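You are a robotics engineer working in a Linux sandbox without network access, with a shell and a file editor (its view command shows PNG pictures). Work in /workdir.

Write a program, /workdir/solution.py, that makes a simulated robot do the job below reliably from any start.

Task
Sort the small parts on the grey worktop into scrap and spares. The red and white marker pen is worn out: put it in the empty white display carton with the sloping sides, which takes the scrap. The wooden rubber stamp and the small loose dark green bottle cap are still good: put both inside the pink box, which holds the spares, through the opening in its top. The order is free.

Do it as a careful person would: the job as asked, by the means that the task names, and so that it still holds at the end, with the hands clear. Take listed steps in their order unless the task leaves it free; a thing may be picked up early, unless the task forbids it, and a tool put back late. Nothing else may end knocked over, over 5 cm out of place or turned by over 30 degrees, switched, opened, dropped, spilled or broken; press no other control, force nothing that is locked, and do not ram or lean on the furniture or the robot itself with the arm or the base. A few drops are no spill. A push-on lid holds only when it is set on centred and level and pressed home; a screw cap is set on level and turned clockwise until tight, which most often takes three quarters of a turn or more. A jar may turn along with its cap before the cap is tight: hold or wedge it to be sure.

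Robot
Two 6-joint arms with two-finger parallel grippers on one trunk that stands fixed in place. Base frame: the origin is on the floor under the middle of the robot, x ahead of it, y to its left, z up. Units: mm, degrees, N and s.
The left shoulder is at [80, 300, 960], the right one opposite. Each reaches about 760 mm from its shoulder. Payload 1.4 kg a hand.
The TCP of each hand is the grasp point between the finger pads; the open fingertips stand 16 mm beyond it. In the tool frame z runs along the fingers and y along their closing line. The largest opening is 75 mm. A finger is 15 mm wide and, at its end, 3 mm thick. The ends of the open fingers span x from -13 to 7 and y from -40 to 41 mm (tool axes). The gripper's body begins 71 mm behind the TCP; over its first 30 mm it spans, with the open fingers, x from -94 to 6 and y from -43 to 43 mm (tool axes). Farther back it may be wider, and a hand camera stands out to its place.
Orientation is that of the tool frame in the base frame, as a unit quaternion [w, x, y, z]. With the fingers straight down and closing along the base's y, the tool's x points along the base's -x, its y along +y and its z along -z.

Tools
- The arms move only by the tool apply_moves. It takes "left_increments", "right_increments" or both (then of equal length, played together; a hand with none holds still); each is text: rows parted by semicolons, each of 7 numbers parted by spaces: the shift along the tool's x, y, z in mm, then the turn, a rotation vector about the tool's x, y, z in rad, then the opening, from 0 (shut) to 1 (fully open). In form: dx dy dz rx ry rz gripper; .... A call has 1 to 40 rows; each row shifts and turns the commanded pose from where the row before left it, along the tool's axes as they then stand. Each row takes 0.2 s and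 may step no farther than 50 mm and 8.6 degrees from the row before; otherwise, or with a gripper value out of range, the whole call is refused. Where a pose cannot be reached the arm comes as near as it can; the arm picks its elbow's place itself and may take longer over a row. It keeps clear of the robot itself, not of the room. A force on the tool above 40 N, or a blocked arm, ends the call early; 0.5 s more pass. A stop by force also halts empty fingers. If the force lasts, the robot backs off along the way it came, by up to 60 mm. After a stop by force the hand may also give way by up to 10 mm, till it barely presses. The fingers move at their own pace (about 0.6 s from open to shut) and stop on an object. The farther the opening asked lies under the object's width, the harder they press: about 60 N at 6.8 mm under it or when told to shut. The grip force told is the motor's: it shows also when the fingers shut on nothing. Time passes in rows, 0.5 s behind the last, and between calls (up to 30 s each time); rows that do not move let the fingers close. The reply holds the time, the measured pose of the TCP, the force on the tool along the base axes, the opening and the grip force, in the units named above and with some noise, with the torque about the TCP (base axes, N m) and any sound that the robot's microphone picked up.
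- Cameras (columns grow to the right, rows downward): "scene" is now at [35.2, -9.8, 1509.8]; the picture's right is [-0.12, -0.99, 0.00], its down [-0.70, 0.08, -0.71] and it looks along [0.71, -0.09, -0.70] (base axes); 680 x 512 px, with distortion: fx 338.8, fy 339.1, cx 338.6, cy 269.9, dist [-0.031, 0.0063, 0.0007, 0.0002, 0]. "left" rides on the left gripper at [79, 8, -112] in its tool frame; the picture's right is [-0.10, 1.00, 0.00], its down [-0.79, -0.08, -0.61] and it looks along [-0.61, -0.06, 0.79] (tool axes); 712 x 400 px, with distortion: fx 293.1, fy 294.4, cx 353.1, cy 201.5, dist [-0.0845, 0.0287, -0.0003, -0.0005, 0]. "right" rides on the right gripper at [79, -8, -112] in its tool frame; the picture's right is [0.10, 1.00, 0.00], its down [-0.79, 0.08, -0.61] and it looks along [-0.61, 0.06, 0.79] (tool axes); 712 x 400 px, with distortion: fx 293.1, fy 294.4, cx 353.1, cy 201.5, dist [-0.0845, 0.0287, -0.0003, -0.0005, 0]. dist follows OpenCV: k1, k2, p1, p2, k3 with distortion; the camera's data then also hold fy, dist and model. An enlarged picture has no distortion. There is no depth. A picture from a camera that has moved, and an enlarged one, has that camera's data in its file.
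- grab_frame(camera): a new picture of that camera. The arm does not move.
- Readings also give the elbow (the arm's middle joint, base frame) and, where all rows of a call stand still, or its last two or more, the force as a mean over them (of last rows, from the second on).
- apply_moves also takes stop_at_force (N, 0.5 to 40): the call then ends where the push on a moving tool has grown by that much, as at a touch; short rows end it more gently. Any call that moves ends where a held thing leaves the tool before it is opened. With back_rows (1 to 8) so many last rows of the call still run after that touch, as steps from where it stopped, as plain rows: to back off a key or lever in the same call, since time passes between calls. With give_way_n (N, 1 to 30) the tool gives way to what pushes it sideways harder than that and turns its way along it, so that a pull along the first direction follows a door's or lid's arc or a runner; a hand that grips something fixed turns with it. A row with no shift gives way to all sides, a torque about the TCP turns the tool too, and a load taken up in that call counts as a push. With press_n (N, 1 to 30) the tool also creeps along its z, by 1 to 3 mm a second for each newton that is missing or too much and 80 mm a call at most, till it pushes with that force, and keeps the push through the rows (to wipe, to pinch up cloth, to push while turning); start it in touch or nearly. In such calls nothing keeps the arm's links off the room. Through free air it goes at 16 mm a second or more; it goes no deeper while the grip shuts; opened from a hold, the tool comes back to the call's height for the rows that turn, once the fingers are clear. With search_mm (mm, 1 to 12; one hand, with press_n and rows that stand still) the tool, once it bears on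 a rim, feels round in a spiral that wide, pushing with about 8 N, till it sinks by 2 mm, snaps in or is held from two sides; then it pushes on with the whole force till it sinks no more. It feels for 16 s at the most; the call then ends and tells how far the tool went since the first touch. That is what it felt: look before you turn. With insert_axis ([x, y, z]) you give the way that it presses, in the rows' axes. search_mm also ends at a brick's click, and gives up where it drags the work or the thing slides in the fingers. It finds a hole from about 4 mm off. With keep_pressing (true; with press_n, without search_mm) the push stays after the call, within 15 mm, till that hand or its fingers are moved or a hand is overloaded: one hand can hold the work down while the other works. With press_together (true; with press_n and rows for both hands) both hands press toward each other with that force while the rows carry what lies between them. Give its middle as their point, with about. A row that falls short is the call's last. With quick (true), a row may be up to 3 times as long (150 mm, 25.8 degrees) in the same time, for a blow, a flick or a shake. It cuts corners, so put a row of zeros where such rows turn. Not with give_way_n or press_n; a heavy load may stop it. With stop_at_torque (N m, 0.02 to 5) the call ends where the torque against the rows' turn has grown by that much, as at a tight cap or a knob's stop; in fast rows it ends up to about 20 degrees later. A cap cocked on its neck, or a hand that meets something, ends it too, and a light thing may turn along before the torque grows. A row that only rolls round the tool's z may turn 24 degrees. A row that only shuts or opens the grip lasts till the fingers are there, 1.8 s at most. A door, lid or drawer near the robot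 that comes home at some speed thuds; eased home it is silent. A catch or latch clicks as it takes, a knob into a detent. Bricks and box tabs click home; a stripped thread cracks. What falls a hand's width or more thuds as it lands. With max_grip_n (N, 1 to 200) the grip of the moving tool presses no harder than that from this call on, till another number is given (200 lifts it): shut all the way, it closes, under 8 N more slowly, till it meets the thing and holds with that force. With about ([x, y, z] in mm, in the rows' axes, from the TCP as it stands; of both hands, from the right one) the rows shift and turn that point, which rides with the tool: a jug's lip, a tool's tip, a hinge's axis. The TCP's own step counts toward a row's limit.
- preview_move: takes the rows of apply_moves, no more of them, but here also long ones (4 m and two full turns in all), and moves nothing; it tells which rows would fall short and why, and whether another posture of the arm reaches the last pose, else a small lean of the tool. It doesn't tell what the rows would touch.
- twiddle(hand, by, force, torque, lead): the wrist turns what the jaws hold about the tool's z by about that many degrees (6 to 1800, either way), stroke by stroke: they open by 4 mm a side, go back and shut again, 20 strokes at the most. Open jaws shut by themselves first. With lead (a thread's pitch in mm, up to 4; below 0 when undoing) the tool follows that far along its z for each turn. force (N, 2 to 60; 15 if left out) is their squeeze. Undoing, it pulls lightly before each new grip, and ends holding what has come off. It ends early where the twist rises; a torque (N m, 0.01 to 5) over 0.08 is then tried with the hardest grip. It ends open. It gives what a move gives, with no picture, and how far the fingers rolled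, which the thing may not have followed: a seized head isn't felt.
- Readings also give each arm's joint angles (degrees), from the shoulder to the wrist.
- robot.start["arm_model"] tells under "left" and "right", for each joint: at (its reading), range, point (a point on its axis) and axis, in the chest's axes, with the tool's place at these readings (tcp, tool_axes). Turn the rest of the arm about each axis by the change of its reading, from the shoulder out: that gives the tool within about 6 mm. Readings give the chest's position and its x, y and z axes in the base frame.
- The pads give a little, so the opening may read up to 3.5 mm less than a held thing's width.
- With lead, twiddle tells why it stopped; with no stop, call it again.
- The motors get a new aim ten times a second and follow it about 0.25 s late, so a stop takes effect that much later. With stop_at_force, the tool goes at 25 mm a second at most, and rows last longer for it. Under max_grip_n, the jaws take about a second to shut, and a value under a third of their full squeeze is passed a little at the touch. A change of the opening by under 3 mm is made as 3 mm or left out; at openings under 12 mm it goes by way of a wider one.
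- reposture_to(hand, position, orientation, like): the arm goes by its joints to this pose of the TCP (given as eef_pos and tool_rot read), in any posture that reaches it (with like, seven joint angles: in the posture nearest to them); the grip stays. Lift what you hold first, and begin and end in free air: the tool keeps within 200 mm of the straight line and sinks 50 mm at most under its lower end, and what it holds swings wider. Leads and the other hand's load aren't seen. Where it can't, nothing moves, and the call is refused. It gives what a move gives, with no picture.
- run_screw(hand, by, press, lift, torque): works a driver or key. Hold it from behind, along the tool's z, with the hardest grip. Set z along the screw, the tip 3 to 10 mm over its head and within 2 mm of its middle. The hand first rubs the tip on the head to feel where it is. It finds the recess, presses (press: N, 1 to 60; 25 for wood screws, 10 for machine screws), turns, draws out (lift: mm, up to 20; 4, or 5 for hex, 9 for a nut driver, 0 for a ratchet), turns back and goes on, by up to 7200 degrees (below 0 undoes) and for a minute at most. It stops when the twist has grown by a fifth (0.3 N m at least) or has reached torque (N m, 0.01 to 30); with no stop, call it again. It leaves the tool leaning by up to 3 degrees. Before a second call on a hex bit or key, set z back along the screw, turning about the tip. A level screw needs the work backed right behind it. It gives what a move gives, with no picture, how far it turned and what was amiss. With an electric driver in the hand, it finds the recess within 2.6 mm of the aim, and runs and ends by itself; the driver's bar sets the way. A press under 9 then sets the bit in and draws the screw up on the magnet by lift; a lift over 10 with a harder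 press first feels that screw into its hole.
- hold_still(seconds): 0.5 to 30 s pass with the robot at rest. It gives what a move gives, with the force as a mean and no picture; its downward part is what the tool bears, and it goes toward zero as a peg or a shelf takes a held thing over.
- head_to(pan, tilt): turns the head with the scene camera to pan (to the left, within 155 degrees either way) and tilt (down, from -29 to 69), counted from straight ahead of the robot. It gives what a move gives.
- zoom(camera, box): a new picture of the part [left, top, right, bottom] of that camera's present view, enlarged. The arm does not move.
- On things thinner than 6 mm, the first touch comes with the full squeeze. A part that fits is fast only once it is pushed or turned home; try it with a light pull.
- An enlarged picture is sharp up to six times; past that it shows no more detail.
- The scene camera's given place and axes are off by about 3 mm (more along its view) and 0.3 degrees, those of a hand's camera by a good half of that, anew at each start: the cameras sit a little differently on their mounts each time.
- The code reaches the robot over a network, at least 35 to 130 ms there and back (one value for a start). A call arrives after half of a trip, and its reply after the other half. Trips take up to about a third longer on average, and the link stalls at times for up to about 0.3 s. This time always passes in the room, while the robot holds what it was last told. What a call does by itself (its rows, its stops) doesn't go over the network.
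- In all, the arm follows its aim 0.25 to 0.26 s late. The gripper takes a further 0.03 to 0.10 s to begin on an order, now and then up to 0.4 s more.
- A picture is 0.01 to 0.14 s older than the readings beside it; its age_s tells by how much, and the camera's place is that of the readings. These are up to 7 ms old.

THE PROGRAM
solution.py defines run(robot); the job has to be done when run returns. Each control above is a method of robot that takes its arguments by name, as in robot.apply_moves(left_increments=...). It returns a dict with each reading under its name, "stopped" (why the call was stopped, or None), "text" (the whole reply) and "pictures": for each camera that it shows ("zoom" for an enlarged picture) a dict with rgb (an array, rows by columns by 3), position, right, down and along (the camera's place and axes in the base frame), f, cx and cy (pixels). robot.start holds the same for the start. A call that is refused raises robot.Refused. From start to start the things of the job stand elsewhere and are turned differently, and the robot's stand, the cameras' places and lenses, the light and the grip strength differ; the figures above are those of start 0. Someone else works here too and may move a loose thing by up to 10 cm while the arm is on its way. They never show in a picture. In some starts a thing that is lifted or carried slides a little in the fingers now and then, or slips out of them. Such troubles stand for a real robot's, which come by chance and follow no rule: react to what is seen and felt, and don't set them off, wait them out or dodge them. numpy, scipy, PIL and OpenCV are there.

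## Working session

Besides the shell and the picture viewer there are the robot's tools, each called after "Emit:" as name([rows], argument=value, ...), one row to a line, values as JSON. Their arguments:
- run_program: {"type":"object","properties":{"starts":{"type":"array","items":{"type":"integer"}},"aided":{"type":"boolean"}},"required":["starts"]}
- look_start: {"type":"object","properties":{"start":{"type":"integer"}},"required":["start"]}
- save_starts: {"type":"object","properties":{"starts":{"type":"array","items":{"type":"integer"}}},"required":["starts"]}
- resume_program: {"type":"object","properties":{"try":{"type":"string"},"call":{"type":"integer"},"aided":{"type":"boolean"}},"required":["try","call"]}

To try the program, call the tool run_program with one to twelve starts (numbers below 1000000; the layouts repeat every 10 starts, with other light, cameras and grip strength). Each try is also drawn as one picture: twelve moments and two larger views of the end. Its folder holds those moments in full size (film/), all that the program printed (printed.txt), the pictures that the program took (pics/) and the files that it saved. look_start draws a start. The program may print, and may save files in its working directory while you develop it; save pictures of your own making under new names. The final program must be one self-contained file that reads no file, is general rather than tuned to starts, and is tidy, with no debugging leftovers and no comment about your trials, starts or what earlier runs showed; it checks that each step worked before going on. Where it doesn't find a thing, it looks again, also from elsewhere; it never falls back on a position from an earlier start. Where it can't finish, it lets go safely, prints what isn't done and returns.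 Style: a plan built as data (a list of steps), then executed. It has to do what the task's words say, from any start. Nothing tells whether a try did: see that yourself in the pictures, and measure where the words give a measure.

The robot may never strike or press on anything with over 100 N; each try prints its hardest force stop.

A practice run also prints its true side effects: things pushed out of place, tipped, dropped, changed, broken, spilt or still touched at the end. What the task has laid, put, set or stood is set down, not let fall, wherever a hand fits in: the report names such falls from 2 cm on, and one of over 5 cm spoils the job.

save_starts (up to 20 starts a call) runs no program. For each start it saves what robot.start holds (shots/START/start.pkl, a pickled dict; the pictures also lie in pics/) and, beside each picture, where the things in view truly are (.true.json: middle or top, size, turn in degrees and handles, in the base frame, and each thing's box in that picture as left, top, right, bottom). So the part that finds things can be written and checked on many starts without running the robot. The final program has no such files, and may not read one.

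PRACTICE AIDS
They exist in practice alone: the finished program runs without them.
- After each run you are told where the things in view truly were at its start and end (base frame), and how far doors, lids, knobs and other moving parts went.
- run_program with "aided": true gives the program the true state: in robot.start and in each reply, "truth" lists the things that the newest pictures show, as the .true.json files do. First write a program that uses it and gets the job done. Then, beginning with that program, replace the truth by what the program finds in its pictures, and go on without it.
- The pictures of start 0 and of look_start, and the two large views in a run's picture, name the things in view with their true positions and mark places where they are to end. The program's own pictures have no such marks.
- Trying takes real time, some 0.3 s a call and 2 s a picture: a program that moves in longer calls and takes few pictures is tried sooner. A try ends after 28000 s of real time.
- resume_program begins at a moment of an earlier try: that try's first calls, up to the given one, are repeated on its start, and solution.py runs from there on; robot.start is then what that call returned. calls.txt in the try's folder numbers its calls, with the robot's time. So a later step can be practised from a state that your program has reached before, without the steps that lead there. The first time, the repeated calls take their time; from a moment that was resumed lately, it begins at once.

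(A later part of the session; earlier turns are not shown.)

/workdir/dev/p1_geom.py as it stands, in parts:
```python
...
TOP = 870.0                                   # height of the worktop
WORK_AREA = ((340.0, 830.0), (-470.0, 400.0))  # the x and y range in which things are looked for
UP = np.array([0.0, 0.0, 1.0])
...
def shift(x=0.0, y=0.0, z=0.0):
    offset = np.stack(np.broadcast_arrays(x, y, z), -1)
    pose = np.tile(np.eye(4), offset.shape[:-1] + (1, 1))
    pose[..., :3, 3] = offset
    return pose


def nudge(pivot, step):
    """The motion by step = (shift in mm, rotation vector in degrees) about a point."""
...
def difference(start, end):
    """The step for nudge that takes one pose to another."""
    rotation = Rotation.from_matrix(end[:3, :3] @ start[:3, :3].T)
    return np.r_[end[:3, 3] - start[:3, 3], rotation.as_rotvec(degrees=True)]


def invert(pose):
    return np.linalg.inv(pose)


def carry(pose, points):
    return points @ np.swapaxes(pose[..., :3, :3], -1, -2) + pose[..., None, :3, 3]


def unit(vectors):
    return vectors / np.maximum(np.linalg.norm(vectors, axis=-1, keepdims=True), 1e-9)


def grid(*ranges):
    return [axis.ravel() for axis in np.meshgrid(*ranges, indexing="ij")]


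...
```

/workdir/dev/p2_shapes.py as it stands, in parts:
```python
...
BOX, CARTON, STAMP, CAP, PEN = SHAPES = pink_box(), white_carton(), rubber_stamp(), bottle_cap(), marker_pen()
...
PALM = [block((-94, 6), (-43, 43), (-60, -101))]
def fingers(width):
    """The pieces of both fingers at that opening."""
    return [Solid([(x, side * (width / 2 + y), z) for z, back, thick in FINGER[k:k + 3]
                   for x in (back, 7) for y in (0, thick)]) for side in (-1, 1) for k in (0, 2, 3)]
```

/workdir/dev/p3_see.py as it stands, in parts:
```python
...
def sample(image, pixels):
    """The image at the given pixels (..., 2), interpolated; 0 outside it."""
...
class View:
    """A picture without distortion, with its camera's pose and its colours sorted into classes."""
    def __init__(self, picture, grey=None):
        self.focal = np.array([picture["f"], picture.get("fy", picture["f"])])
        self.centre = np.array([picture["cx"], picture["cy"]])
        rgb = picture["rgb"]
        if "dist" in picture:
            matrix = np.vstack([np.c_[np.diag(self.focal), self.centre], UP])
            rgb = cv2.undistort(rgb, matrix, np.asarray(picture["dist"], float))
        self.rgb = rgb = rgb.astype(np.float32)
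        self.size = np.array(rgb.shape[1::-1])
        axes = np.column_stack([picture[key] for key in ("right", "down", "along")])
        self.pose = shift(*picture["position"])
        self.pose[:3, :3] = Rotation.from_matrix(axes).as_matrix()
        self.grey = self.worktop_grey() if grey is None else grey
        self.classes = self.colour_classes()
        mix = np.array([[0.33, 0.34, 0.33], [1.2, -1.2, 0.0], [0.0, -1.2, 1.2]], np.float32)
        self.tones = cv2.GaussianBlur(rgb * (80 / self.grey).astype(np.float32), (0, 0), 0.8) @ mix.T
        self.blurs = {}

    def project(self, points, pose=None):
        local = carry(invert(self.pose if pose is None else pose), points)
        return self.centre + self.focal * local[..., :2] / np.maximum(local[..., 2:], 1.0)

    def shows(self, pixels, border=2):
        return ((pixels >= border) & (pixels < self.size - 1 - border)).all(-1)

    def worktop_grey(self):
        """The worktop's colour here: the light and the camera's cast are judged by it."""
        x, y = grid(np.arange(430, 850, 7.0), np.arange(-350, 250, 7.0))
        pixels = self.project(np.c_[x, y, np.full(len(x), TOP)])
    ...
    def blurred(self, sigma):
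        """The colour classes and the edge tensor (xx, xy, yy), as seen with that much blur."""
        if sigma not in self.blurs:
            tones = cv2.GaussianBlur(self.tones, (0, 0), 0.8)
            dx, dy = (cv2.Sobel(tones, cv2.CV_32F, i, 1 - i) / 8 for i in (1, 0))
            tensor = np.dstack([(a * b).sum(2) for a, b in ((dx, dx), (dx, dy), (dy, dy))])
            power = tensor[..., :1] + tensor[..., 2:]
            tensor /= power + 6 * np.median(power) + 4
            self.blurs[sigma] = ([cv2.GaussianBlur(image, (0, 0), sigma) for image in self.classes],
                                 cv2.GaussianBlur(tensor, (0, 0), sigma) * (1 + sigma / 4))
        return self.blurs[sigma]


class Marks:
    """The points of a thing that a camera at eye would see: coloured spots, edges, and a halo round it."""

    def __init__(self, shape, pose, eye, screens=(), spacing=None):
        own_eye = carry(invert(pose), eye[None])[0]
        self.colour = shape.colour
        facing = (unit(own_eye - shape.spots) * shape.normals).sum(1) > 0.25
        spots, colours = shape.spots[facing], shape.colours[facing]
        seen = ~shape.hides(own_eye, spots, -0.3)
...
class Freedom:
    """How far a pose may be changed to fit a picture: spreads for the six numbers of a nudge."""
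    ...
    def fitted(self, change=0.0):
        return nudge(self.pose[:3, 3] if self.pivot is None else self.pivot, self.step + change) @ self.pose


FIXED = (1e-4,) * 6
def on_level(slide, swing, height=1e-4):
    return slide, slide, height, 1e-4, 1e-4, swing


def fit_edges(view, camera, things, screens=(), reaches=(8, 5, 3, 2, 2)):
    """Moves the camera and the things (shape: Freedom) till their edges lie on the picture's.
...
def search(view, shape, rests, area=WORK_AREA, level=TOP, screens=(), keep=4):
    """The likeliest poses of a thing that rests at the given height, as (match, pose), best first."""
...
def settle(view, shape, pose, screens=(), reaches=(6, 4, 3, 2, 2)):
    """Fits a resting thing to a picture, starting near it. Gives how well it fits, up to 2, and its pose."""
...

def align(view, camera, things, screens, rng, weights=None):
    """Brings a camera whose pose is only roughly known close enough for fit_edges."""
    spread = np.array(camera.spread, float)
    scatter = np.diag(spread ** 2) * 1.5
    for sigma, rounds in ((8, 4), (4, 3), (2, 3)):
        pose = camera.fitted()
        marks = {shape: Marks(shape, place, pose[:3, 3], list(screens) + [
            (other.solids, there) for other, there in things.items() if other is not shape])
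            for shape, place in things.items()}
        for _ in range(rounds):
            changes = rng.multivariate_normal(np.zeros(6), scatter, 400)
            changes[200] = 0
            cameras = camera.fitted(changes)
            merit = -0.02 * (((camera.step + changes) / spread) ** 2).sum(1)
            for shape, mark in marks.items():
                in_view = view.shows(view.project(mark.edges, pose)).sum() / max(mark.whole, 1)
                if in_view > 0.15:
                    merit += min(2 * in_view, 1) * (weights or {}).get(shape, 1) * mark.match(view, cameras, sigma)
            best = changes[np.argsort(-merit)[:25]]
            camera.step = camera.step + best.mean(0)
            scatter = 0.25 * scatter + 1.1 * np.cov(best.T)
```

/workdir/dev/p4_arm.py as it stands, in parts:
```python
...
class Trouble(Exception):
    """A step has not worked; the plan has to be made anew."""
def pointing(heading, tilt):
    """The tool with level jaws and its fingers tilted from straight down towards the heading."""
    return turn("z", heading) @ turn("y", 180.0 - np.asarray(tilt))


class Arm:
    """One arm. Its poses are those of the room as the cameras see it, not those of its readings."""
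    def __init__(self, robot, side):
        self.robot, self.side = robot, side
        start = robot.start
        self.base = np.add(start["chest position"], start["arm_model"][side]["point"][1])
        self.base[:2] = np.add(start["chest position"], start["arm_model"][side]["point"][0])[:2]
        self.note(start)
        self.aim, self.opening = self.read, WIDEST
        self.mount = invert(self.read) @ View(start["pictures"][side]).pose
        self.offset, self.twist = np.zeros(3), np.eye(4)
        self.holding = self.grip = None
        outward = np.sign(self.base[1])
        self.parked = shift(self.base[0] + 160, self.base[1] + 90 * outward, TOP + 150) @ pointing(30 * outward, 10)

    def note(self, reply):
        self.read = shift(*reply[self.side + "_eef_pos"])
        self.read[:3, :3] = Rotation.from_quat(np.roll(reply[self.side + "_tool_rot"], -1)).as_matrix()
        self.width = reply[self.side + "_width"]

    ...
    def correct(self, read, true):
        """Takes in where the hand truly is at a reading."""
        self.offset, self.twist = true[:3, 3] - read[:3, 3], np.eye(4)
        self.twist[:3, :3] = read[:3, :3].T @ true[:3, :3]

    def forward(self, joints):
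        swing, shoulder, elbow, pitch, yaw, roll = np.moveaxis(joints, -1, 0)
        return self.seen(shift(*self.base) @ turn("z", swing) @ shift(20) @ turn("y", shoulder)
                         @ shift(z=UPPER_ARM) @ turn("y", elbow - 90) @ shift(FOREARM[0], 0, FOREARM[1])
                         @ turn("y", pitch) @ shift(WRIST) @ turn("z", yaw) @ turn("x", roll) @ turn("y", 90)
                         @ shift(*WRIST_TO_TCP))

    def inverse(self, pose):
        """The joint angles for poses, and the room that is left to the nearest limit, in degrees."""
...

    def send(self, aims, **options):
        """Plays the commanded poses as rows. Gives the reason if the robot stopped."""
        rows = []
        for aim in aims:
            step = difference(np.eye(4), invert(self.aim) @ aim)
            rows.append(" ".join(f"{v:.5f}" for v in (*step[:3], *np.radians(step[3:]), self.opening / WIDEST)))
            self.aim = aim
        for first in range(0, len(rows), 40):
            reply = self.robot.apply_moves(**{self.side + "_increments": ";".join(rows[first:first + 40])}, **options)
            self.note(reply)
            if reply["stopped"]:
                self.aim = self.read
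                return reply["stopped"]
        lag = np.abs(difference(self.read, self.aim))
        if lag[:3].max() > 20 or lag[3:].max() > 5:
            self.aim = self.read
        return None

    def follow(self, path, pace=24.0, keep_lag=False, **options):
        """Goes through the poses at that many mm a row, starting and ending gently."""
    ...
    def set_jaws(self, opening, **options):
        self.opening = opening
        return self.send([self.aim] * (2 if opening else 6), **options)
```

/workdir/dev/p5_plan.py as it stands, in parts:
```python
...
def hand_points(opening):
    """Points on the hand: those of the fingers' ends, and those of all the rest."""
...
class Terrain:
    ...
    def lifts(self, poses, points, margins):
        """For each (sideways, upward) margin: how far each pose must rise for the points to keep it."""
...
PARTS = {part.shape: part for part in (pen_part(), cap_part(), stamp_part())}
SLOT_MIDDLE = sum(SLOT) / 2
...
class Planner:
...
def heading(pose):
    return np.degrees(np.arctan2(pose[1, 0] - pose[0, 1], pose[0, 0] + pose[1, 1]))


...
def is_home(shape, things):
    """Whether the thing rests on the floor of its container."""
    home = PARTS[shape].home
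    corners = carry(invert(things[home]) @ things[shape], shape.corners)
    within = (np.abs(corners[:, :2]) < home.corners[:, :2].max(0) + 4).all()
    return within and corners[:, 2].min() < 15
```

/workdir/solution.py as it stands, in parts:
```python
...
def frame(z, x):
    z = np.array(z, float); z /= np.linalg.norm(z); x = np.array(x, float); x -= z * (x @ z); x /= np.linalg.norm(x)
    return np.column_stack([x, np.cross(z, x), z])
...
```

View /workdir/start0/pics/000_scene.png

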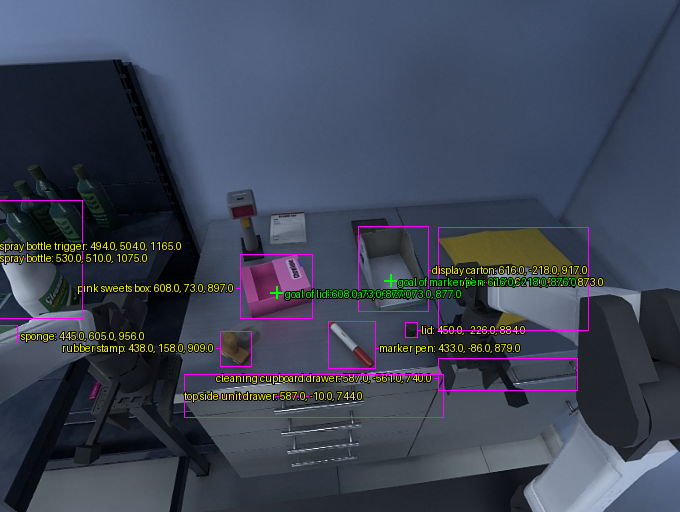

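```bash
cd /workdir; ls runs/005_start21 runs/005_start21/pics pics | head -80; cat dev/e3.py; cat shots/0/pics/000_scene.true.json | head -c 2500; (time python3 dev/tp.py 0 1 2 3) 2>&1
```

```text
pics:
g0.png
g1.png
g2.png
g3.png
g4.png
v.png

runs/005_start21:
calls.txt
film
film.png
log.pkl
pics
printed.txt
solution.py

runs/005_start21/pics:
000_left.json
000_left.png
000_right.json
000_right.png
000_scene.json
000_scene.png
008_scene.json
008_scene.png
009_zoom.json
009_zoom.png
010_zoom.json
010_zoom.png
011_zoom.json
011_zoom.png
012_zoom.json
012_zoom.png
013_zoom.json
013_zoom.png
014_zoom.json
014_zoom.png
018_left.json
018_left.png
021_left.json
021_left.png
027_right.json
027_right.png
030_right.json
030_right.png
034_right.json
034_right.png
def lean(az, tilt, roll=0):
    return rot('z', az) @ rot('y', -tilt) @ np.diag([-1., 1, -1]) @ rot('z', roll)
def run(robot):
    truth = {t['name']: t for t in robot.start['truth']}
    M = {h: Mover(robot, h) for h in ('left', 'right')}
    park = {h: (np.array([220, 400 * s, 1000.]), lean(32 * s, 0)) for h, s in (('left', 1), ('right', -1))}
    for h, m in M.items():
        m.line([0, 0, 1000 - m.p[2]], 4); m.goto(*park[h])
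    robot.head_to(pan=0, tilt=48)
    c = robot.grab_frame(camera='scene')['pictures']['scene']
    log = dict(truth=truth, scene=c, zoom={}, hand=[])
    log['wide'] = zoom_at(robot, c, [600, 0, 880], c['f'] * 0.55)['pictures']['zoom']
    names = ['pink sweets box', 'display carton', 'rubber stamp', 'lid', 'marker pen']
    for n in names:
        log['zoom'][n] = zoom_at(robot, c, truth[n]['centre'], 57)['pictures']['zoom']
    for h, m in M.items():
        s = 1 if h == 'left' else -1
        for n in names:
            P = np.array(truth[n]['centre'])
            if (P[1] > 0) != (h == 'left'): continue
            az = np.degrees(np.arctan2(P[1] - 300 * s, P[0] - 60))
            for tilt in range(20, 70, 5):
                R = lean(az, tilt); p = np.array([P[0], P[1], 1010.]) - 50 * rot('z', az)[:, 0]
                q = ik(h, p, R)
                if q is not None and q[3] < 80 and q[2] > 35: break
            else: continue
            m.goto(p, R); r = robot.hold_still(seconds=0.5)
            log['hand'].append((h, n, pose(h, r), qread(h, r), robot.grab_frame(camera=h)['pictures'][h], (p, R)))
        m.goto(*park[h])
    pickle.dump(log, open('log.pkl', 'wb'))
{"time_s": 0.0, "things": [{"name": "rubber stamp", "centre": [438.0, 158.0, 909.0], "size": [62.0, 32.0, 78.0], "yaw": -127.0, "tilt": 0, "foot_top_z": [870.0, 948.0], "handles": [[438.0, 158.0, 931.0]], "box": [220, 331, 251, 366]}, {"name": "pink sweets box", "centre": [608.0, 73.0, 897.0], "size": [146.0, 120.0, 55.0], "yaw": 104.0, "tilt": 0, "foot_top_z": [870.0, 925.0], "box": [240, 254, 312, 318]}, {"name": "marker pen", "centre": [433.0, -86.0, 879.0], "size": [135.0, 20.0, 18.0], "yaw": -148.0, "tilt": 0, "foot_top_z": [870.0, 888.0], "box": [328, 321, 375, 368]}, {"name": "display carton",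 "centre": [616.0, -218.0, 917.0], "size": [122.0, 182.0, 95.0], "yaw": -83.0, "tilt": 0, "foot_top_z": [870.0, 965.0], "box": [358, 226, 428, 311]}, {"name": "lid", "centre": [450.0, -226.0, 884.0], "size": [24.0, 24.0, 28.0], "yaw": -90.0, "tilt": 0, "foot_top_z": [870.0, 898.0], "box": [405, 322, 417, 337]}, {"name": "sponge", "centre": [445.0, 605.0, 956.0], "corners": [[494.0, 627.0, 943.0], [406.0, 642.0, 943.0], [396.0, 583.0, 957.0], [484.0, 568.0, 969.0]], "top_z": 972.0, "box": [-23, 325, 17, 343]}, {"name": "spray bottle", "centre": [530.0, 510.0, 1075.0], "size": [111.0, 58.0, 270.0], "yaw": 10.0, "tilt": 0, "foot_top_z": [940.0, 1210.0], "box": [-23, 200, 82, 318]}, {"name": "spray bottle trigger", "centre": [494.0, 504.0, 1165.0], "handles": [[487.0, 502.0, 1160.0]], "moves": "turns", "axis": [0.17, -0.98, 0.0], "pivot": [498.0, 504.0, 1188.0], "now": -0.0, "shut_open": [0.0, 20.0], "box": [-23, 233, -4, 259]}, {"name": "microfibre cloth", "centre": [611.0, -562.0, 873.0], "corners": [[777.0, -713.0, 873.0], [757.0, -391.0, 875.0], [434.0, -404.0, 873.0], [455.0, -727.0, 874.0]], "top_z": 876.0, "own_corners": [[434.0, -404.0, 873.0], [455.0, -727.0, 874.0], [777.0, -713.0, 873.0], [757.0, -391.0, 875.0]], "lies_open": 1.0, "box": [438, 227, 588, 330]}, {"name": "cleaning cupboard drawer", "centre": [587.0, -561.0, 740.0], "handles": [[355.0, -561.0, 757.0]], "moves": "slides", "axis": [-1.0, 0.0, 0.0], "now": 0.0, "shut_open": [0.0, 445.0], "box": [438, 358, 577, 390]}, {"name": "top side unit drawer", "centre": [587.0, -10.0, 744.0], "handles": [[355.0, -10.0, 761.0]], "moves": "slides", "axis": [-1.0, 0.0, 0.0], "now": 0.0, "shut_open": [0.0, 445.0], "box": [184, 374, 443, 417]}]}[ 29. -18. 110.  78.   0.  -1.] 8.617542743050862 8.526512829121202e-14
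[-29. -18. 110.  78.  -0.   1.] 8.617542743050862 8.526512829121202e-14
0 23s
    marker pen right white carton 0 cost 1.1 take 1.1 tilt 29 az 31 yz 0 room 61 -> [ 616. -218.] tilt 29 az 6 yz 0 room 21 leave 0.0 drop 0 tip 0
    bottle cap left pink box -1 cost 28.3 take 3.0 tilt 50 az -52 yz 0 room 13 -> [639. 101.] tilt 41 az -39 yz 14 room 17 leave 17.1 drop 8 tip 18
    rubber stamp left pink box 1 cost 5.3 take 0.1 tilt 45 az -7 yz 0 room 47 -> [584.  88.] tilt 45 az -46 yz 0 room 31 leave 5.2 drop 0 tip 0
1 7s
    marker pen right white carton 0 cost 13.6 take 1.3 tilt 25 az 23 yz 0 room 54 -> [ 673. -220.] tilt 38 az -26 yz 29 room 15 leave 10.8 drop 12 tip 30
    bottle cap right pink box -1 cost 49.3 take 2.0 tilt 45 az 7 yz 0 room 49 -> [620.  37.] tilt 53 az 26 yz 0 room 20 leave 46.0 drop 33 tip 8
    rubber stamp left pink box 1 cost 5.9 take 1.3 tilt 65 az 35 yz 0 room 19 -> [669.  30.] tilt 65 az -43 yz 0 room 23 leave 4.6 drop 7 tip 0
2 8s
    marker pen right white carton 0 cost 7.0 take 0.8 tilt 25 az 0 yz 0 room 27 -> [ 591. -173.] tilt 28 az -37 yz 14 room 16 leave 5.5 drop 5 tip 15
    bottle cap right pink box 1 cost 42.7 take 2.0 tilt 50 az 7 yz 0 room 32 -> [664.  13.] tilt 59 az 38 yz -14 room 20 leave 35.0 drop 22 tip 17
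    rubber stamp left pink box -1 cost 6.2 take 0.5 tilt 60 az 16 yz 0 room 38 -> [606.  13.] tilt 60 az -63 yz 0 room 25 leave 5.7 drop 0 tip 0
3 9s
    marker pen right white carton 0 cost 9.9 take 1.1 tilt 15 az 43 yz 0 room 17 -> [ 655. -299.] tilt 33 az 3 yz 29 room 13 leave 7.3 drop 10 tip 30
    rubber stamp left pink box -1 cost 2.9 take 0.1 tilt 65 az -36 yz 0 room 54 -> [703.  64.] tilt 65 az -17 yz 0 room 19 leave 2.7 drop 8 tip 0
    bottle cap right pink box 1 cost 59.0 take 2.0 tilt 50 az 0 yz 0 room 43 -> [658.  68.] tilt 65 az 40 yz 0 room 19 leave 51.9 drop 36 tip 16

real	0m48.251s
user	1m29.546s
sys	0m3.306s
```

```bash
cd /workdir; cat dev/tv.py dev/th.py dev/kin0.py dev/mont.py dev/ov.py; cat runs/005_start21/calls.txt | head -20; cat runs/005_start21/printed.txt | head -30; python3 - <<'E'
import pickle
s=pickle.load(open('shots/0/start.pkl','rb'))
print(s.keys()); print({k:(v if k!='rgb' else v.shape) for k,v in s['pictures']['left'].items()})
E
```

```text
import sys,pickle,time; sys.path.insert(0,'dev')
from mont import *
exec(''.join(open(f'dev/{f}.py').read() for f in ['p1_geom','p2_shapes','p3_see']))
L={s:pickle.load(open(f'runs/005_start{s}/log.pkl','rb')) for s in (20,21,22,23,24,25,26,27,29)}
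NAMES={BOX:'pink sweets box',CARTON:'display carton',STAMP:'rubber stamp',CAP:'lid',PEN:'marker pen'}
def yaw_of(T): return np.degrees(np.arctan2(T[1,0],T[0,0]))
def draw(view,things,cam=None,screens=(),im=None,col=(0,255,0),z=1):
    cam=view.pose if cam is None else cam
    if im is None: im=cv2.resize(gam(view.rgb),None,fx=z,fy=z)
    for sh,T in things.items():
        m=Marks(sh,T,cam[:3,3],list(screens)+[(o.solids,t) for o,t in things.items() if o is not sh],sh.grain/3)
        for u in view.project(m.edges,cam):
            if abs(u).max()<5000: cv2.circle(im,tuple(np.round((u+.5)*z-.5).astype(int)),0 if z==1 else 1,col,-1)
    return im
if __name__=='__main__':
    fits={}
    for s,l in L.items():
        wide=View(l['wide']); out=[]
        for sh in SHAPES:
            t0=time.time(); c=search(wide,sh,sh.rests[:1]); c=sorted([settle(wide,sh,p,reaches=(4,2,2)) for m,p in c],key=lambda e:-e[0])
            z=View(l['zoom'][NAMES[sh]],wide.grey); q,T=settle(z,sh,c[0][1]); tr=l['truth'][NAMES[sh]]; per=sh.rests[0][1]
            far=[e[0] for e in c if np.linalg.norm(e[1][:2,3]-T[:2,3])>30]
            fits[s,sh.name]=T
            out.append('%s %.2f/%.2f/%.2f|%.2f %s %.1f (%.0fs)'%(sh.name.split()[1],c[0][0],c[1][0] if len(c)>1 else 0,max(far+[0]),q,(T[:2,3]-tr['centre'][:2]).round(1),(yaw_of(T)-tr['yaw']+per/2)%per-per/2,time.time()-t0))
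        print(s,'; '.join(out))
    pickle.dump(fits,open('dev/fits.pkl','wb'))
from tv import *
fits=pickle.load(open('dev/fits.pkl','rb'))
rng=np.random.default_rng(0); ims=[]
for s,l in L.items():
    things={}
    for sh in SHAPES:
        t=l['truth'][NAMES[sh]]; things[sh]=shift(*t['centre'][:2],TOP)@turn('z',t['yaw'])@sh.rests[0][0]
    for k,(h,n,(p,R),q,pic,cmd) in enumerate(l['hand']):
        t0=time.time(); tool=np.eye(4); tool[:3,:3]=R; tool[:3,3]=p; v=View(pic); mount=invert(tool)@v.pose
        cam=Freedom(v.pose,(8,8,8,3,3,3),p); hand=fingers(75)+PALM
        align(v,cam,things,[(hand,tool)],rng); a=cam.step.copy()
        fr={sh:Freedom(T,on_level(1.5,1)) for sh,T in things.items()}
        sup=fit_edges(v,cam,fr,[(hand,cam.fitted()@invert(mount))])
        print(s,h[0],n[:5],q.round().astype(int),'err',cam.step.round(1),'d',np.abs(cam.step-a).max().round(1),' '.join('%s %.2f/%d'%(sh.name.split()[1][:3],*x) for sh,x in sup.items() if x[1]>15),'%.1fs'%(time.time()-t0))
        if (s,k) in [(26,0),(21,4),(20,1),(23,2)]:
            T=cam.fitted()@invert(mount); im=draw(v,{sh:f.fitted() for sh,f in fr.items()},cam.fitted(),[(hand,T)])
            for so in hand:
                cv2.polylines(im,[v.project(carry(T,so.outline(mount[:3,3])),cam.fitted()).round().astype('int32')],False,(255,255,0))
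            ims.append(im)
mont(ims,2)
import numpy as np, pickle
from scipy.spatial.transform import Rotation as Rot
R0 = np.array([[0., 0, 1], [0, 1, 0], [-1, 0, 0]])
def rot(ax, deg): return Rot.from_euler(ax, deg, degrees=True).as_matrix()
LO = np.array([-148, -88, 2, -88, -88, -118.]); HI = np.array([148, 118, 175, 88, 88, 118.])
def fk(h, q):
    s = 1 if h == 'right' else -1
    A = rot('z', q[0]); p = np.array([60, -300 * s, 960.]) + A @ [20, 0, 0]
    p = p + A @ rot('y', q[1]) @ [0, 0, 264]; p = p + A @ rot('y', q[1] + q[2] - 90) @ [245, 0, 60]
    B = A @ rot('y', q[1] + q[2] + q[3] - 90); p = p + B @ [73.9, 0, 0]
    R = B @ rot('z', q[4]) @ rot('x', q[5]) @ R0
    return p + R @ [44, 0, 166.4], R
def ik(h, p, R):
    s = 1 if h == 'right' else -1
    w = p - R @ [44, 0, 166.4] - [60, -300 * s, 960.]
    a = np.degrees(np.arctan2(w[1], w[0])); A = rot('z', a); w = A.T @ w
    e = Rot.from_matrix(A.T @ R @ R0.T).as_euler('YZX', degrees=True)
    w = w - rot('y', e[0]) @ [73.9, 0, 0] - [20, 0, 0]
    d = np.hypot(w[0], w[2]); L = np.hypot(245, 60); c = (d * d - 264**2 - L * L) / (2 * 264 * L)
    if abs(c) > 1: return None
    b = np.arccos(c); q2 = np.degrees(np.arctan2(w[0], w[2]) - np.arctan2(L * np.sin(b), 264 + L * np.cos(b)))
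    q3 = np.degrees(b + np.arctan2(60, 245))
    q = np.array([a, q2, q3, e[0] + 90 - q2 - q3, e[1], e[2]])
    return q if (q > LO + 2).all() and (q < HI - 2).all() else None
def qread(h, r):
    s = 1 if h == 'right' else -1; j = r[h + '_joint angles']
    return np.array([s * j[0], j[1], j[3], j[4], -s * (j[5] - 90), s * j[6]])
def pose(h, r):
    w, x, y, z = r[h + '_tool_rot']; return np.array(r[h + '_eef_pos']), Rot.from_quat([x, y, z, w]).as_matrix()
class Mover:
    def __init__(s, robot, h): s.robot, s.h = robot, h; s.p, s.R = pose(h, robot.start); s.g = 1
    def rows(s, poses, **kw):
        out = []
        for p, R in poses:
            out.append(' '.join('%.5f' % v for v in [*(s.R.T @ (p - s.p)), *Rot.from_matrix(s.R.T @ R).as_rotvec(), s.g])); s.p, s.R = p, R
        for i in range(0, len(out), 40): r = s.robot.apply_moves(**{s.h + '_increments': ';'.join(out[i:i + 40])}, **kw)
        return r
    def line(s, d, n, **kw): return s.rows([(s.p + np.array(d) * (i + 1) / n, s.R) for i in range(n)], **kw)
    def goto(s, p, R):
        a, b = ik(s.h, s.p, s.R), ik(s.h, np.array(p, float), R)
        pa = fk(s.h, a)[0]
        n = int(max(np.abs(b - a).sum() / 7, np.linalg.norm(pa - p) / 25, 1)) + 1
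        return s.rows([fk(s.h, a + (b - a) * (i + 1) / n) for i in range(n)])
def frame(z, x):
    z = np.array(z, float); z /= np.linalg.norm(z); x = np.array(x, float); x -= z * (x @ z); x /= np.linalg.norm(x)
    return np.column_stack([x, np.cross(z, x), z])
def zoom_at(robot, c, P, half):
    d = np.array(P) - c['position']; u = c['cx'] + c['f'] * (d @ c['right']) / (d @ c['along']); v = c['cy'] + c['f'] * (d @ c['down']) / (d @ c['along'])
    return robot.zoom(camera='scene', box=[int(u - half), int(v - half * .753), int(u + half), int(v + half * .753)])
import numpy as np, cv2
def gam(im,g=0.65): return (255*(im/255.)**g).astype('uint8')
def mont(ims,cols,size=None,f='/workdir/pics/v.png'):
    if size is None: size=ims[0].shape[1::-1]
    ims=[cv2.resize(i,size,interpolation=cv2.INTER_AREA) for i in ims]
    while len(ims)%cols: ims.append(np.zeros_like(ims[0]))
    cv2.imwrite(f,np.vstack([np.hstack(ims[i:i+cols]) for i in range(0,len(ims),cols)])[...,::-1])
import sys, cv2; sys.path.insert(0,'/workdir/dev')
from kin0 import *
log=pickle.load(open('runs/004_start0/log.pkl','rb'))
def proj(c,P):
    d=P-c['position']; return np.stack([c['cx']+c['f']*(d@c['right'])/(d@c['along']), c['cy']+c['f']*(d@c['down'])/(d@c['along'])],-1)
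out=[]
for k,((p,R),c) in enumerate(log[:2]):
    im=(255*(c['rgb']/255.)**0.55).astype('uint8').copy()
    ax=0 if k==0 else 1
    for a in range(-100,121,20):
        for line,lab in (([[a,-200],[a,20]],a),):
            P=np.zeros((2,3)); P[:,ax]=np.array(line)[:,0]; P[:,2]=np.array(line)[:,1]
            uv=proj(c,P@R.T+p).astype(int); cv2.line(im,tuple(uv[0]),tuple(uv[1]),(255,0,0) if a==0 else (255,255,0),1); cv2.putText(im,str(a),tuple(uv[1]),0,0.35,(255,255,255),1)
    for a in range(-200,21,20):
        P=np.zeros((2,3)); P[:,ax]=[-100,120]; P[:,2]=a
        uv=proj(c,P@R.T+p).astype(int); cv2.line(im,tuple(uv[0]),tuple(uv[1]),(255,0,0) if a==0 else (0,255,255),1); cv2.putText(im,str(a),tuple(uv[1]),0,0.35,(255,255,255),1)
    base=(255*(c['rgb']/255.)**0.55).astype('uint8')
    out.append(cv2.addWeighted(im,0.4,base,0.6,0))
cv2.imwrite('pics/v.png',np.hstack(out)[...,::-1])
1 1.4 s apply_moves
2 5.1 s apply_moves
3 6.5 s apply_moves
4 10.3 s apply_moves
5 11.4 s head_to
6 11.5 s grab_frame
7 11.6 s zoom
8 11.6 s zoom
9 11.7 s zoom
10 11.8 s zoom
11 11.8 s zoom
12 11.9 s zoom
13 18.5 s apply_moves
14 19.5 s hold_still
15 19.6 s grab_frame
16 21.9 s apply_moves
17 23.0 s hold_still
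18 23.0 s grab_frame
19 28.0 s apply_moves
20 33.8 s apply_moves
dict_keys(['stopped', 'text', 'time_s', 'left_eef_pos', 'left_tool_rot', 'left_contact_force', 'left_moment', 'left_width', 'left_grasp_force', 'left_joint angles', 'left_elbow', 'right_eef_pos', 'right_tool_rot', 'right_contact_force', 'right_moment', 'right_width', 'right_grasp_force', 'right_joint angles', 'right_elbow', 'chest position', 'chest axes', 'head pan, tilt', 'pictures', 'arm_model'])
{'position': array([227. , 308.9, 997.4]), 'right': array([0.0974, 0.9952, 0.0086]), 'down': array([ 0.7855, -0.0822,  0.6134]), 'along': array([ 0.6111, -0.053 , -0.7898]), 'f': 293.1, 'cx': 353.1, 'cy': 201.5, 'fy': 294.4, 'dist': array([-0.0845,  0.0287, -0.0003, -0.0005,  0.    ]), 'model': 'radial', 'age_s': 0.12, 'rgb': (400, 712, 3)}
```

```bash
cd /workdir; ls runs/004_start0/pics | head -80; cat dev/e2.py; timeout 500 python3 dev/tv.py 20 21 2>&1 | tail -30
```

```text
000_left.json
000_left.png
000_right.json
000_right.png
000_scene.json
000_scene.png
006_zoom.json
006_zoom.png
010_zoom.json
010_zoom.png
013_zoom.json
013_zoom.png
def run(robot):
    m = Mover(robot, 'right'); m.line([0, 0, 140], 4)
    c = robot.start['pictures']['scene']; log = []
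    P = np.array([520, 20, 1120.]); mid = P - [60, 80, 0]; v = mid - c['position']; v /= np.linalg.norm(v)
    z = np.array([.45, .9, 0]); z -= v * (z @ v); z /= np.linalg.norm(z)
    for x, g in [(np.cross(z, v), 1), (v, 1), (v, 0.3), (-np.cross(z, v), 0.3)]:
        R = frame(z, x); q = ik('right', P, R); print(q)
        if q is None: continue
        m.g = g; r = m.goto(P, R); r = robot.hold_still(seconds=0.5); print(r['right_eef_pos'], qread('right', r), r['right_width'])
        zr = zoom_at(robot, c, P + R @ [0, 0, -80], 100)
        log.append((pose('right', r), zr['pictures']['zoom']))
    pickle.dump(log, open('log.pkl', 'wb'))
20 box 1.94/1.35/0.00|1.72 [-2.1  1. ] 0.1 (1s); carton 1.70/0.97/0.97|1.57 [ 1. -0.] 0.1 (4s); stamp 1.88/1.87/0.00|1.90 [-2.2  0.2] 0.7 (2s); cap 1.89/0.46/0.46|1.96 [-0.  -0.2] 0.4 (0s); pen 1.92/1.31/1.15|1.82 [-0.4 -0.7] 0.1 (3s)
21 box 1.88/1.46/1.11|1.65 [4.1 3.1] 0.1 (1s); carton 1.54/1.00/0.84|1.34 [5.2 2.8] 0.5 (4s); stamp 1.91/1.90/0.00|1.84 [3.3 2.8] -0.3 (2s); cap 1.84/0.58/0.58|1.92 [4.  3.2] 0.0 (0s); pen 1.90/1.43/1.14|1.87 [2.3 4.1] 0.1 (3s)
22 box 1.83/1.45/1.04|1.57 [-6.9 -4.4] -0.2 (1s); carton 1.70/1.28/0.00|1.49 [-7.1 -3.7] 0.1 (4s); stamp 1.75/1.74/0.00|1.94 [-6.6 -5.5] 0.1 (1s); cap 1.89/0.00/0.00|1.94 [-7.2 -2.3] 0.3 (0s); pen 1.80/1.37/1.37|1.82 [-7.4 -2.5] -0.2 (4s)
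23 box 1.81/1.13/0.00|1.68 [ 1.8 -5.5] -0.6 (2s); carton 1.68/1.61/0.92|1.40 [ 2.6 -5.2] -0.1 (4s); stamp 1.84/1.83/0.00|1.92 [ 1.9 -5.7] 0.2 (2s); cap 1.87/0.00/0.00|1.94 [ 1.7 -4.2] -0.1 (0s); pen 1.85/1.19/1.18|1.92 [ 0.2 -3.6] -0.8 (4s)
24 box 1.75/1.56/1.21|1.32 [0.4 7.1] 0.5 (1s); carton 1.55/1.14/0.00|1.20 [3.2 3.2] 0.7 (4s); stamp 1.95/1.95/0.00|1.96 [-0.9  5.2] 0.1 (3s); cap 1.92/0.44/0.44|1.94 [-0.2  3.1] -0.0 (0s); pen 1.90/1.31/0.00|1.89 [0.  5.3] 0.3 (3s)
25 box 1.72/1.50/0.00|1.42 [-2.1 -0.8] 0.1 (1s); carton 1.74/1.49/1.15|1.72 [-0.8 -1.2] -0.5 (5s); stamp 1.82/1.79/0.00|1.92 [-2.4 -0.3] -0.1 (2s); cap 1.86/0.00/0.00|1.96 [-2.8 -1.2] 0.3 (0s); pen 1.91/1.37/1.37|1.87 [-4.3 -1.4] -0.7 (5s)
26 box 1.87/1.20/0.00|1.73 [ 0.5 -8.3] -0.5 (1s); carton 1.60/1.00/0.97|1.62 [ 2.5 -7.6] 0.2 (5s); stamp 1.82/1.78/0.00|1.89 [ 0.5 -8.8] 0.5 (2s); cap 1.85/0.45/0.45|1.92 [ 1.6 -7.4] -0.4 (0s); pen 1.89/1.32/0.00|1.91 [ 1.9 -7.4] 0.7 (3s)
27 box 1.87/1.12/0.00|1.65 [-3.1  0.4] 0.4 (1s); carton 1.59/1.31/0.96|1.47 [-0.5 -0.6] 0.0 (5s); stamp 1.92/1.91/0.00|1.85 [-3.9 -0. ] -0.0 (2s); cap 1.87/0.32/0.32|1.95 [-2.9 -0. ] -0.3 (0s); pen 1.91/1.44/1.44|1.84 [-5.2  0.7] 0.0 (3s)
29 box 1.75/1.44/0.00|1.51 [-3.5  5.5] -0.5 (1s); carton 1.50/0.98/0.91|1.43 [-2.9  3.6] 0.2 (4s); stamp 1.72/1.59/0.00|1.78 [-4.2  5.5] -0.5 (2s); cap 1.91/0.00/0.00|1.97 [-5.   4.2] 0.5 (0s); pen 1.92/1.43/1.43|1.86 [-6.   4.3] -0.9 (4s)
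```

```bash
cd /workdir; python3 - <<'E'
import re
s=open('dev/p3_see.py').read()
s=s.replace('''        self.size = np.array(rgb.shape[1::-1])
''','''        self.leave_out(np.pad(np.zeros(np.subtract(rgb.shape[:2], 2), np.uint8), 1, constant_values=1))
''')
s=s.replace('''        self.tones = cv2.GaussianBlur(rgb * (80 / self.grey).astype(np.float32), (0, 0), 0.8) @ mix.T
        self.blurs = {}
''','''        self.tones = cv2.GaussianBlur(rgb * (80 / self.grey).astype(np.float32), (0, 0), 0.8) @ mix.T

    def leave_out(self, hidden):
        self.hidden, self.blurs = hidden, {}
        self.margin = cv2.distanceTransform(1 - hidden, cv2.DIST_L2, 3)

    def cover(self, solids, pose):
        """Leaves out the part of the picture that these pieces fill."""
        for solid in solids:
            pixels = np.clip(self.project(carry(pose, solid.points)), -9999, 9999).astype(np.int32)
            cv2.fillConvexPoly(self.hidden, cv2.convexHull(pixels), 1)
        self.leave_out(self.hidden)
''')
s=s.replace('''        return ((pixels >= border) & (pixels < self.size - 1 - border)).all(-1)
''','''        return sample(self.margin, pixels) > border
''')
s=s.replace('''            tensor /= power + 6 * np.median(power) + 4
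            self.blurs[sigma] = ([cv2.GaussianBlur(image, (0, 0), sigma) for image in self.classes],
                                 cv2.GaussianBlur(tensor, (0, 0), sigma) * (1 + sigma / 4))
''','''            shown = (self.margin > 2).astype(np.float32)
            tensor *= shown[..., None] / (power + 6 * np.median(power) + 4)
            self.blurs[sigma] = ([shown * cv2.GaussianBlur(image, (0, 0), sigma) for image in self.classes],
                                 shown[..., None] * cv2.GaussianBlur(tensor, (0, 0), sigma) * (1 + sigma / 4))
''')
s=s.replace('''def align(view, camera, things, screens, rng, weights=None):''','''def align(view, camera, things, rng):''')
s=s.replace('''Marks(shape, place, pose[:3, 3], list(screens) + [
            (other.solids, there) for other, there in things.items() if other is not shape])
            for shape, place in things.items()}''','''Marks(shape, place, pose[:3, 3], screens_of(things, shape)) for shape, place in things.items()}''')
s=s.replace(''' * (weights or {}).get(shape, 1) * ''',''' * ''')
s=s.replace('''class Marks:''','''def screens_of(things, but):
    return [(shape.solids, pose) for shape, pose in things.items() if shape is not but]


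class Marks:''')
open('dev/p3_see.py','w').write(s)

s=open('dev/p4_arm.py').read()
s=s.replace('''        self.holding = self.grip = None
''','''        self.doubt = 40                   # mm by which a part of the hand may be elsewhere than thought
        self.grey = None                  # the worktop's colour as the hand's camera sees it
        self.holding = self.grip = None   # the held thing, and the pose of the tool in its frame
''')
s=s.replace('''    def send(self, aims, **options):''','''    def within_reach(self, pose):
        """The pose, leaned outward and drawn back as little as it takes for the arm to get there."""
        lean, back = grid(np.arange(0, 61, 2.0), np.arange(0, 151, 6.0))
        out = unit(np.r_[pose[:2, 3] - self.base[:2], 0])
        poses = nudge(pose[:3, 3], np.c_[np.outer(-back, out), np.outer(lean, np.cross(out, UP))]) @ pose
        return poses[(lean + back + 40 * np.maximum(2 - self.inverse(poses)[1], 0)).argmin()]

    def climb(self, pose, rise):
        """The way from a pose straight up, as nearly as the arm can go it."""
        return [self.within_reach(shift(z=z) @ pose) for z in np.linspace(0, rise, int(rise / 15) + 2)]

    def swing(self, start, end):
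        return list(self.forward(np.linspace(self.inverse(start)[0], self.inverse(end)[0], 20)))

    def send(self, aims, **options):''')
open('dev/p4_arm.py','w').write(s)
E
cat > dev/p6_scene.py <<'E'


# ---------------------------------------------------------------- where the things are

HEAD_POSES = [(0, 48), (-25, 50), (25, 50)]
SURE, LIKELY = 1.6, 1.3   # how well a thing has to fit a picture


class Scene:
    """Where the things are, kept up to date from the pictures. A held thing is not among them."""

    def __init__(self, robot):
        self.robot, self.things, self.rng = robot, {}, np.random.default_rng(0)
        self.head = self.whole = self.wide = None

    def turn_head(self, head):
        if head != self.head:
            self.robot.head_to(pan=head[0], tilt=head[1])
            self.whole, self.head = View(self.robot.grab_frame(camera="scene")["pictures"]["scene"]), head
        self.wide = self.zoom(np.array([590.0, head[0] * 9.0, TOP]), 0.58, self.wide and self.wide.grey)

    def zoom(self, point, half_width, grey):
        """An enlarged picture round a point; its half width is given as a tangent."""
        half = self.whole.focal[0] * half_width * np.array([1, 0.753])
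        centre = np.clip(self.whole.project(point[None])[0], half, self.whole.rgb.shape[1::-1] - half)
        box = [int(v) for v in (*(centre - half), *(centre + half))]
        return View(self.robot.zoom(camera="scene", box=box)["pictures"]["zoom"], grey)

    def move(self, shape, pose):
        """Notes a thing's new pose; what is in a container goes along with it."""
        if shape in self.things:
            for part in [part for part in PARTS if part in self.things and PARTS[part].home is shape]:
                if is_home(part, self.things):
                    self.things[part] = pose @ invert(self.things[shape]) @ self.things[part]
        self.things[shape] = pose

    def find(self, shape, known, area=WORK_AREA, thorough=True):
        """Looks for a thing, first where it was. Gives how well it fits, and its pose."""
        screens = screens_of(known, shape)
        enough = SURE if shape in PARTS else LIKELY + 0.15
        best = (0.0, None)
        if shape in self.things:
            best = settle(self.wide, shape, self.things[shape], screens, (4, 2, 2))
        for rests in (shape.rests[:1], shape.rests[1:] if thorough else []):
            if rests and best[0] < enough:
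                found = [settle(self.wide, shape, pose, screens, (4, 2, 2))
                         for _, pose in search(self.wide, shape, rests, area, TOP, screens)]
                best = max([best] + found, key=lambda entry: entry[0])
        if best[0] < LIKELY - 0.2:
            return best
        close = self.zoom(carry(best[1], shape.middle[None])[0], max(0.17, shape.radius / 400), self.wide.grey)
        quality, pose = settle(close, shape, best[1], screens)
        return max(quality, best[0]), pose

    def survey(self, shapes):
        """Finds the things anew, from other head poses too if need be. Gives those that were not seen."""
        seen = {}
        for head in HEAD_POSES:
            self.turn_head(head)
            for shape in [shape for shape in shapes if shape not in seen]:
                quality, pose = self.find(shape, seen)
                if quality > LIKELY:
                    self.move(shape, pose)
                    seen[shape] = pose
                elif shape in self.things and shape in PARTS and is_home(shape, self.things):
                    seen[shape] = self.things[shape]
            if len(seen) == len(shapes):
                break
        self.things = seen
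        return [shape for shape in shapes if shape not in seen]

    def look(self, arm, target, spread):
        """Finds from the hand's picture where the hand and its load truly are. Tells if the target is in its place."""
        reply = self.robot.grab_frame(camera=arm.side)
        arm.note(reply)
        view = View(reply["pictures"][arm.side], arm.grey)
        arm.grey, view.pose = view.grey, arm.mount
        view.cover(fingers(arm.width) + PALM, np.eye(4))
        if arm.holding:
            self.look_at_load(arm, view)
            view.cover(arm.holding.solids, invert(arm.grip))
        camera = Freedom(arm.pose @ arm.mount, spread, arm.pose[:3, 3])
        align(view, camera, self.things, self.rng)
        freedoms = {shape: Freedom(pose, on_level(2.0, 1.0)) for shape, pose in self.things.items()}
        support = fit_edges(view, camera, freedoms)
        self.last = view, camera, freedoms, support
        share, count = support[target]
        if share < 0.4 or count < 12:
            return False
        arm.correct(arm.read, camera.fitted() @ invert(arm.mount))
        for shape, (share, count) in support.items():
            if share >= 0.4 and count >= 12:
                self.move(shape, freedoms[shape].fitted())
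        return True

    def look_at_load(self, arm, view):
        camera = Freedom(arm.mount, (2.5, 1.0, 2.5, 1.5, 5.0, 1.5), np.zeros(3))
        load = invert(arm.grip)
        align(view, camera, {arm.holding: load}, self.rng)
        share, count = fit_edges(view, camera, {arm.holding: Freedom(load, FIXED)})[arm.holding]
        self.last_load = share, count, camera.step
        if share >= 0.5 and count >= 12:
            arm.grip = arm.grip @ camera.fitted() @ invert(arm.mount)
E
cat > dev/p7_job.py <<'E'


# ---------------------------------------------------------------- doing it

WIDE, NEAR, CLOSE = ((mm,) * 3 + (degrees,) * 3 for mm, degrees in ((9, 3), (4, 1.2), (2, 0.6)))
TALLEST = CARTON.corners[:, 2].max()


class Job:
    def __init__(self, robot):
        self.arms = {side: Arm(robot, side) for side in ("left", "right")}
        self.scene = Scene(robot)
        self.known_area = self.spots = None

    def planner(self):
        things = self.scene.things
        if self.known_area is None:
            corners = np.vstack([carry(pose, shape.corners) for shape, pose in things.items()])
            low, high = corners.min(0), corners.max(0)
            self.known_area = (low[0] - 20, high[0] + 20), (low[1] - 200, high[1] + 120)
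            hull = ConvexHull([pose[:2, 3] for pose in things.values()], qhull_options="QJ").equations
            spots = np.column_stack(grid(*(np.arange(*span, 10.0) for span in WORK_AREA)))
            self.spots = spots[(spots @ hull[:, :2].T + hull[:, 2]).max(1) < 15]
        return Planner(list(self.arms.values()), dict(things), self.known_area, self.spots)

    @staticmethod
    def body(arm):
        """Points on the hand and its load, in the tool frame."""
        load = [carry(invert(arm.grip), arm.holding.hull)] if arm.holding else []
        return np.vstack([*hand_points(arm.opening), *load])

    def need(self, arm, terrain, poses, margin):
        """How far each pose must rise for the hand and its load to keep the margin."""
        return terrain.lifts(poses, self.body(arm), [(margin, margin)])[0]

    def travel(self, arm, goal, above=TALLEST):
        """Rises, crosses over the things and at least that high over the worktop, and comes down to the goal."""
        terrain = self.planner().terrain() if self.scene.things else None
        start = arm.pose
        for height in np.arange(max(start[2, 3], goal[2, 3]), TOP + 250, 10.0).tolist() or [start[2, 3]]:
            up, down = (arm.climb(pose, height - pose[2, 3]) for pose in (start, goal))
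            across = np.array(arm.swing(up[-1], down[-1]))
            if terrain is None or (carry(across, self.body(arm))[..., 2].min() > TOP + above + arm.doubt * (above > 0)
                                   and self.need(arm, terrain, across, arm.doubt + 4).max() < 4):
                break
        self.go(arm, up[1:] + list(across) + down[::-1])

    @staticmethod
    def go(arm, path, **options):
        stopped = arm.follow(path, **options)
        if stopped:
            raise Trouble(f"the {arm.side} arm was stopped: {stopped}")

    def park(self, arm):
        if np.abs(difference(arm.pose, arm.parked)).max() > 25:
            self.travel(arm, arm.parked, 0 if arm.holding else TALLEST)

    def hover(self, arm, goal, terrain, margin):
        return arm.within_reach(shift(z=max(self.need(arm, terrain, goal, margin)[0], 25)) @ goal)

    def viewpoint(self, arm, goal, target):
        """A pose above and behind the goal from which the hand's camera sees the target well."""
        terrain = self.planner().terrain()
        back = -unit((goal @ arm.mount)[:3, 2] * (1, 1, 0))
        middle = carry(self.scene.things[target], target.middle[None])
        options = []
        for distance in np.arange(20, 181, 20):
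            pose = self.hover(arm, shift(*back * distance) @ goal, terrain, arm.doubt)
            _, down, ahead = carry(invert(pose @ arm.mount), middle)[0]
            options.append((max(down / ahead, 0.38) + distance / 5000, pose))
        return min(options, key=lambda option: option[0])[1]

    def check(self, arm, target, spread):
        if not self.scene.look(arm, target, spread):
            raise Trouble(f"the {target.name} is not where it was")

    def sight(self, arm, goal, target, above):
        self.travel(arm, self.viewpoint(arm, goal, target), above)
        self.check(arm, target, WIDE if arm.doubt > 20 else NEAR)
        arm.doubt = 20

    def creep(self, arm, goal):
        """Goes straight down to the goal in short moves, each of which makes up for the last one's miss."""
        rises = np.linspace(arm.pose[2, 3] - goal[2, 3], 0, int(abs(arm.pose[2, 3] - goal[2, 3]) / 14) + 2)
        for rise in [*rises, 0, 0]:
            pose = shift(z=rise) @ goal
            miss = np.abs(difference(arm.pose, pose))
            if miss[:3].max() > 1.0 or miss[3:].max() > 1.0:
                self.go(arm, [pose], pace=8, keep_lag=True, stop_at_force=22)

    def lower(self, arm, goal, target):
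        """Brings the hand down to goal(), which follows the target as the hand's camera sees it."""
        self.travel(arm, self.hover(arm, goal(), self.planner().terrain(), 14), 0)
        self.check(arm, target, NEAR)
        self.creep(arm, shift(z=max(min(arm.pose[2, 3] - goal()[2, 3], 99) - 0, 0)) @ goal())
        self.creep(arm, shift(z=12) @ goal())
        self.scene.look(arm, target, CLOSE)
        self.creep(arm, goal())
E
cat > dev/dbg.py <<'E'


import pickle, time
def gam(im, g=0.65): return (255 * (np.clip(im, 0, 255) / 255.) ** g).astype('uint8')
def draw(view, things, cam):
    im = gam(view.rgb)
    im[(view.margin > 0) & (view.margin < 1.5)] = (255, 255, 0)
    for sh, T in things.items():
        m = Marks(sh, T, cam[:3, 3], screens_of(things, sh), sh.grain / 3)
        for u in view.project(m.edges, cam):
            if abs(u).max() < 5000: cv2.circle(im, tuple(int(v) for v in np.round(u)), 1, (0, 255, 0), -1)
    return im
np.set_printoptions(suppress=True, precision=1, linewidth=200)
def desc(T):
    z = T[:3, 2]; return '%s tilt %d az %d yz %d' % (T[:3, 3].round(1), np.degrees(np.arccos(-z[2])), np.degrees(np.arctan2(z[1], z[0])), np.degrees(np.arcsin(T[2, 1])))
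COUNT = [0]; LOOKS = []
_look = Scene.look
def look(self, arm, target, spread):
    before = dict(things=dict((k.name, v) for k, v in self.things.items()), offset=arm.offset, twist=arm.twist, grip=arm.grip, holding=arm.holding and arm.holding.name, side=arm.side, target=target.name, spread=spread, mount=arm.mount, grey=arm.grey)
    ok = _look(self, arm, target, spread); view, cam, fr, sup = self.last; COUNT[0] += 1
    before['reply'] = self.robot.last_frame; LOOKS.append(before)
    print('  look', COUNT[0], arm.side, target.name, ok, desc(arm.pose), 'step', cam.step.round(1), ' '.join('%s %.2f/%d' % (sh.name.split()[1][:3], *x) for sh, x in sup.items() if x[1] > 5),
          ('load %.2f/%d %s' % (*self.last_load[:2], self.last_load[2].round(1))) if arm.holding else '')
    things = {sh: f.fitted() for sh, f in fr.items()}
    if arm.holding: things[arm.holding] = cam.fitted() @ invert(arm.mount) @ invert(arm.grip)
    cv2.imwrite('look%02d.jpg' % COUNT[0], draw(view, things, cam.fitted())[..., ::-1])
    return ok
Scene.look = look
class Spy:
    def __init__(self, robot): self._r = robot; self.start = robot.start; self.Refused = robot.Refused; self.n = 0; self.verbose = False
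    def __getattr__(self, name):
        f = getattr(self._r, name)
        def call(**kw):
            r = f(**kw); self.n += 1; self.last = r
            if name == 'grab_frame': self.last_frame = r
            if r.get('stopped'): print('  STOP call', self.n, r['stopped'])
            if name == 'apply_moves' and self.verbose:
                h = 'left' if 'left_increments' in kw else 'right'
                print('    call', self.n, 'rows', kw[h + '_increments'].count(';') + 1, r[h + '_eef_pos'], 'F', r[h + '_contact_force'], 'w', r[h + '_width'], r[h + '_grasp_force'])
            return r
        return call
E
cat > dev/x1.py <<'E'

def run(robot):
    robot = Spy(robot); job = Job(robot)
    for arm in job.arms.values(): job.park(arm)
    print('missing', job.scene.survey(SHAPES))
    for sh, T in job.scene.things.items(): print(sh.name, T[:3, 3], heading(T))
    arm = job.arms['left']; things = job.scene.things
    robot.verbose = True
    arm.set_jaws(14)
    def tool(tilt, height, end, skew=0):
        B = things[BOX]; out = B[:3, 1] * np.sign(B[0, 1]); az = np.degrees(np.arctan2(out[1], out[0]))
        p = carry(B, np.array([[SLOT_MIDDLE, 0, height]]))[0] + end * out
        return shift(*p) @ pointing(az + skew, tilt)
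    try:
        for tilt, skew in ((40, -10),):
            job.sight(arm, tool(tilt, 54, 10, skew), BOX, TALLEST)
            job.lower(arm, lambda: tool(tilt, 60, 10, skew), BOX)
            for h in (60, 50, 40, 32, 24, 18):
                robot.verbose = False
                job.creep(arm, tool(tilt, h, 10, skew))
                robot.verbose = True
                arm.set_jaws(75, max_grip_n=8); arm.set_jaws(75)
                job.scene.look(arm, BOX, CLOSE)
                rel = invert(things[BOX]) @ arm.pose
                print('height', h, desc(rel), 'width', arm.width)
                arm.set_jaws(12); arm.set_jaws(12)
    except Trouble as e: print('trouble', e)
    job.park(arm)
    pickle.dump(LOOKS, open('looks.pkl', 'wb'))
E
cat > mk.sh <<'E'
#!/bin/sh
cd /workdir/dev; cat p1_geom.py p2_shapes.py p3_see.py p4_arm.py p5_plan.py p6_scene.py p7_job.py "$@" > ../solution.py; cd ..; python3 -c "import solution" && rm -rf __pycache__
E
chmod +x mk.sh; ./mk.sh dbg.py x1.py
```

```text
(no output)
```

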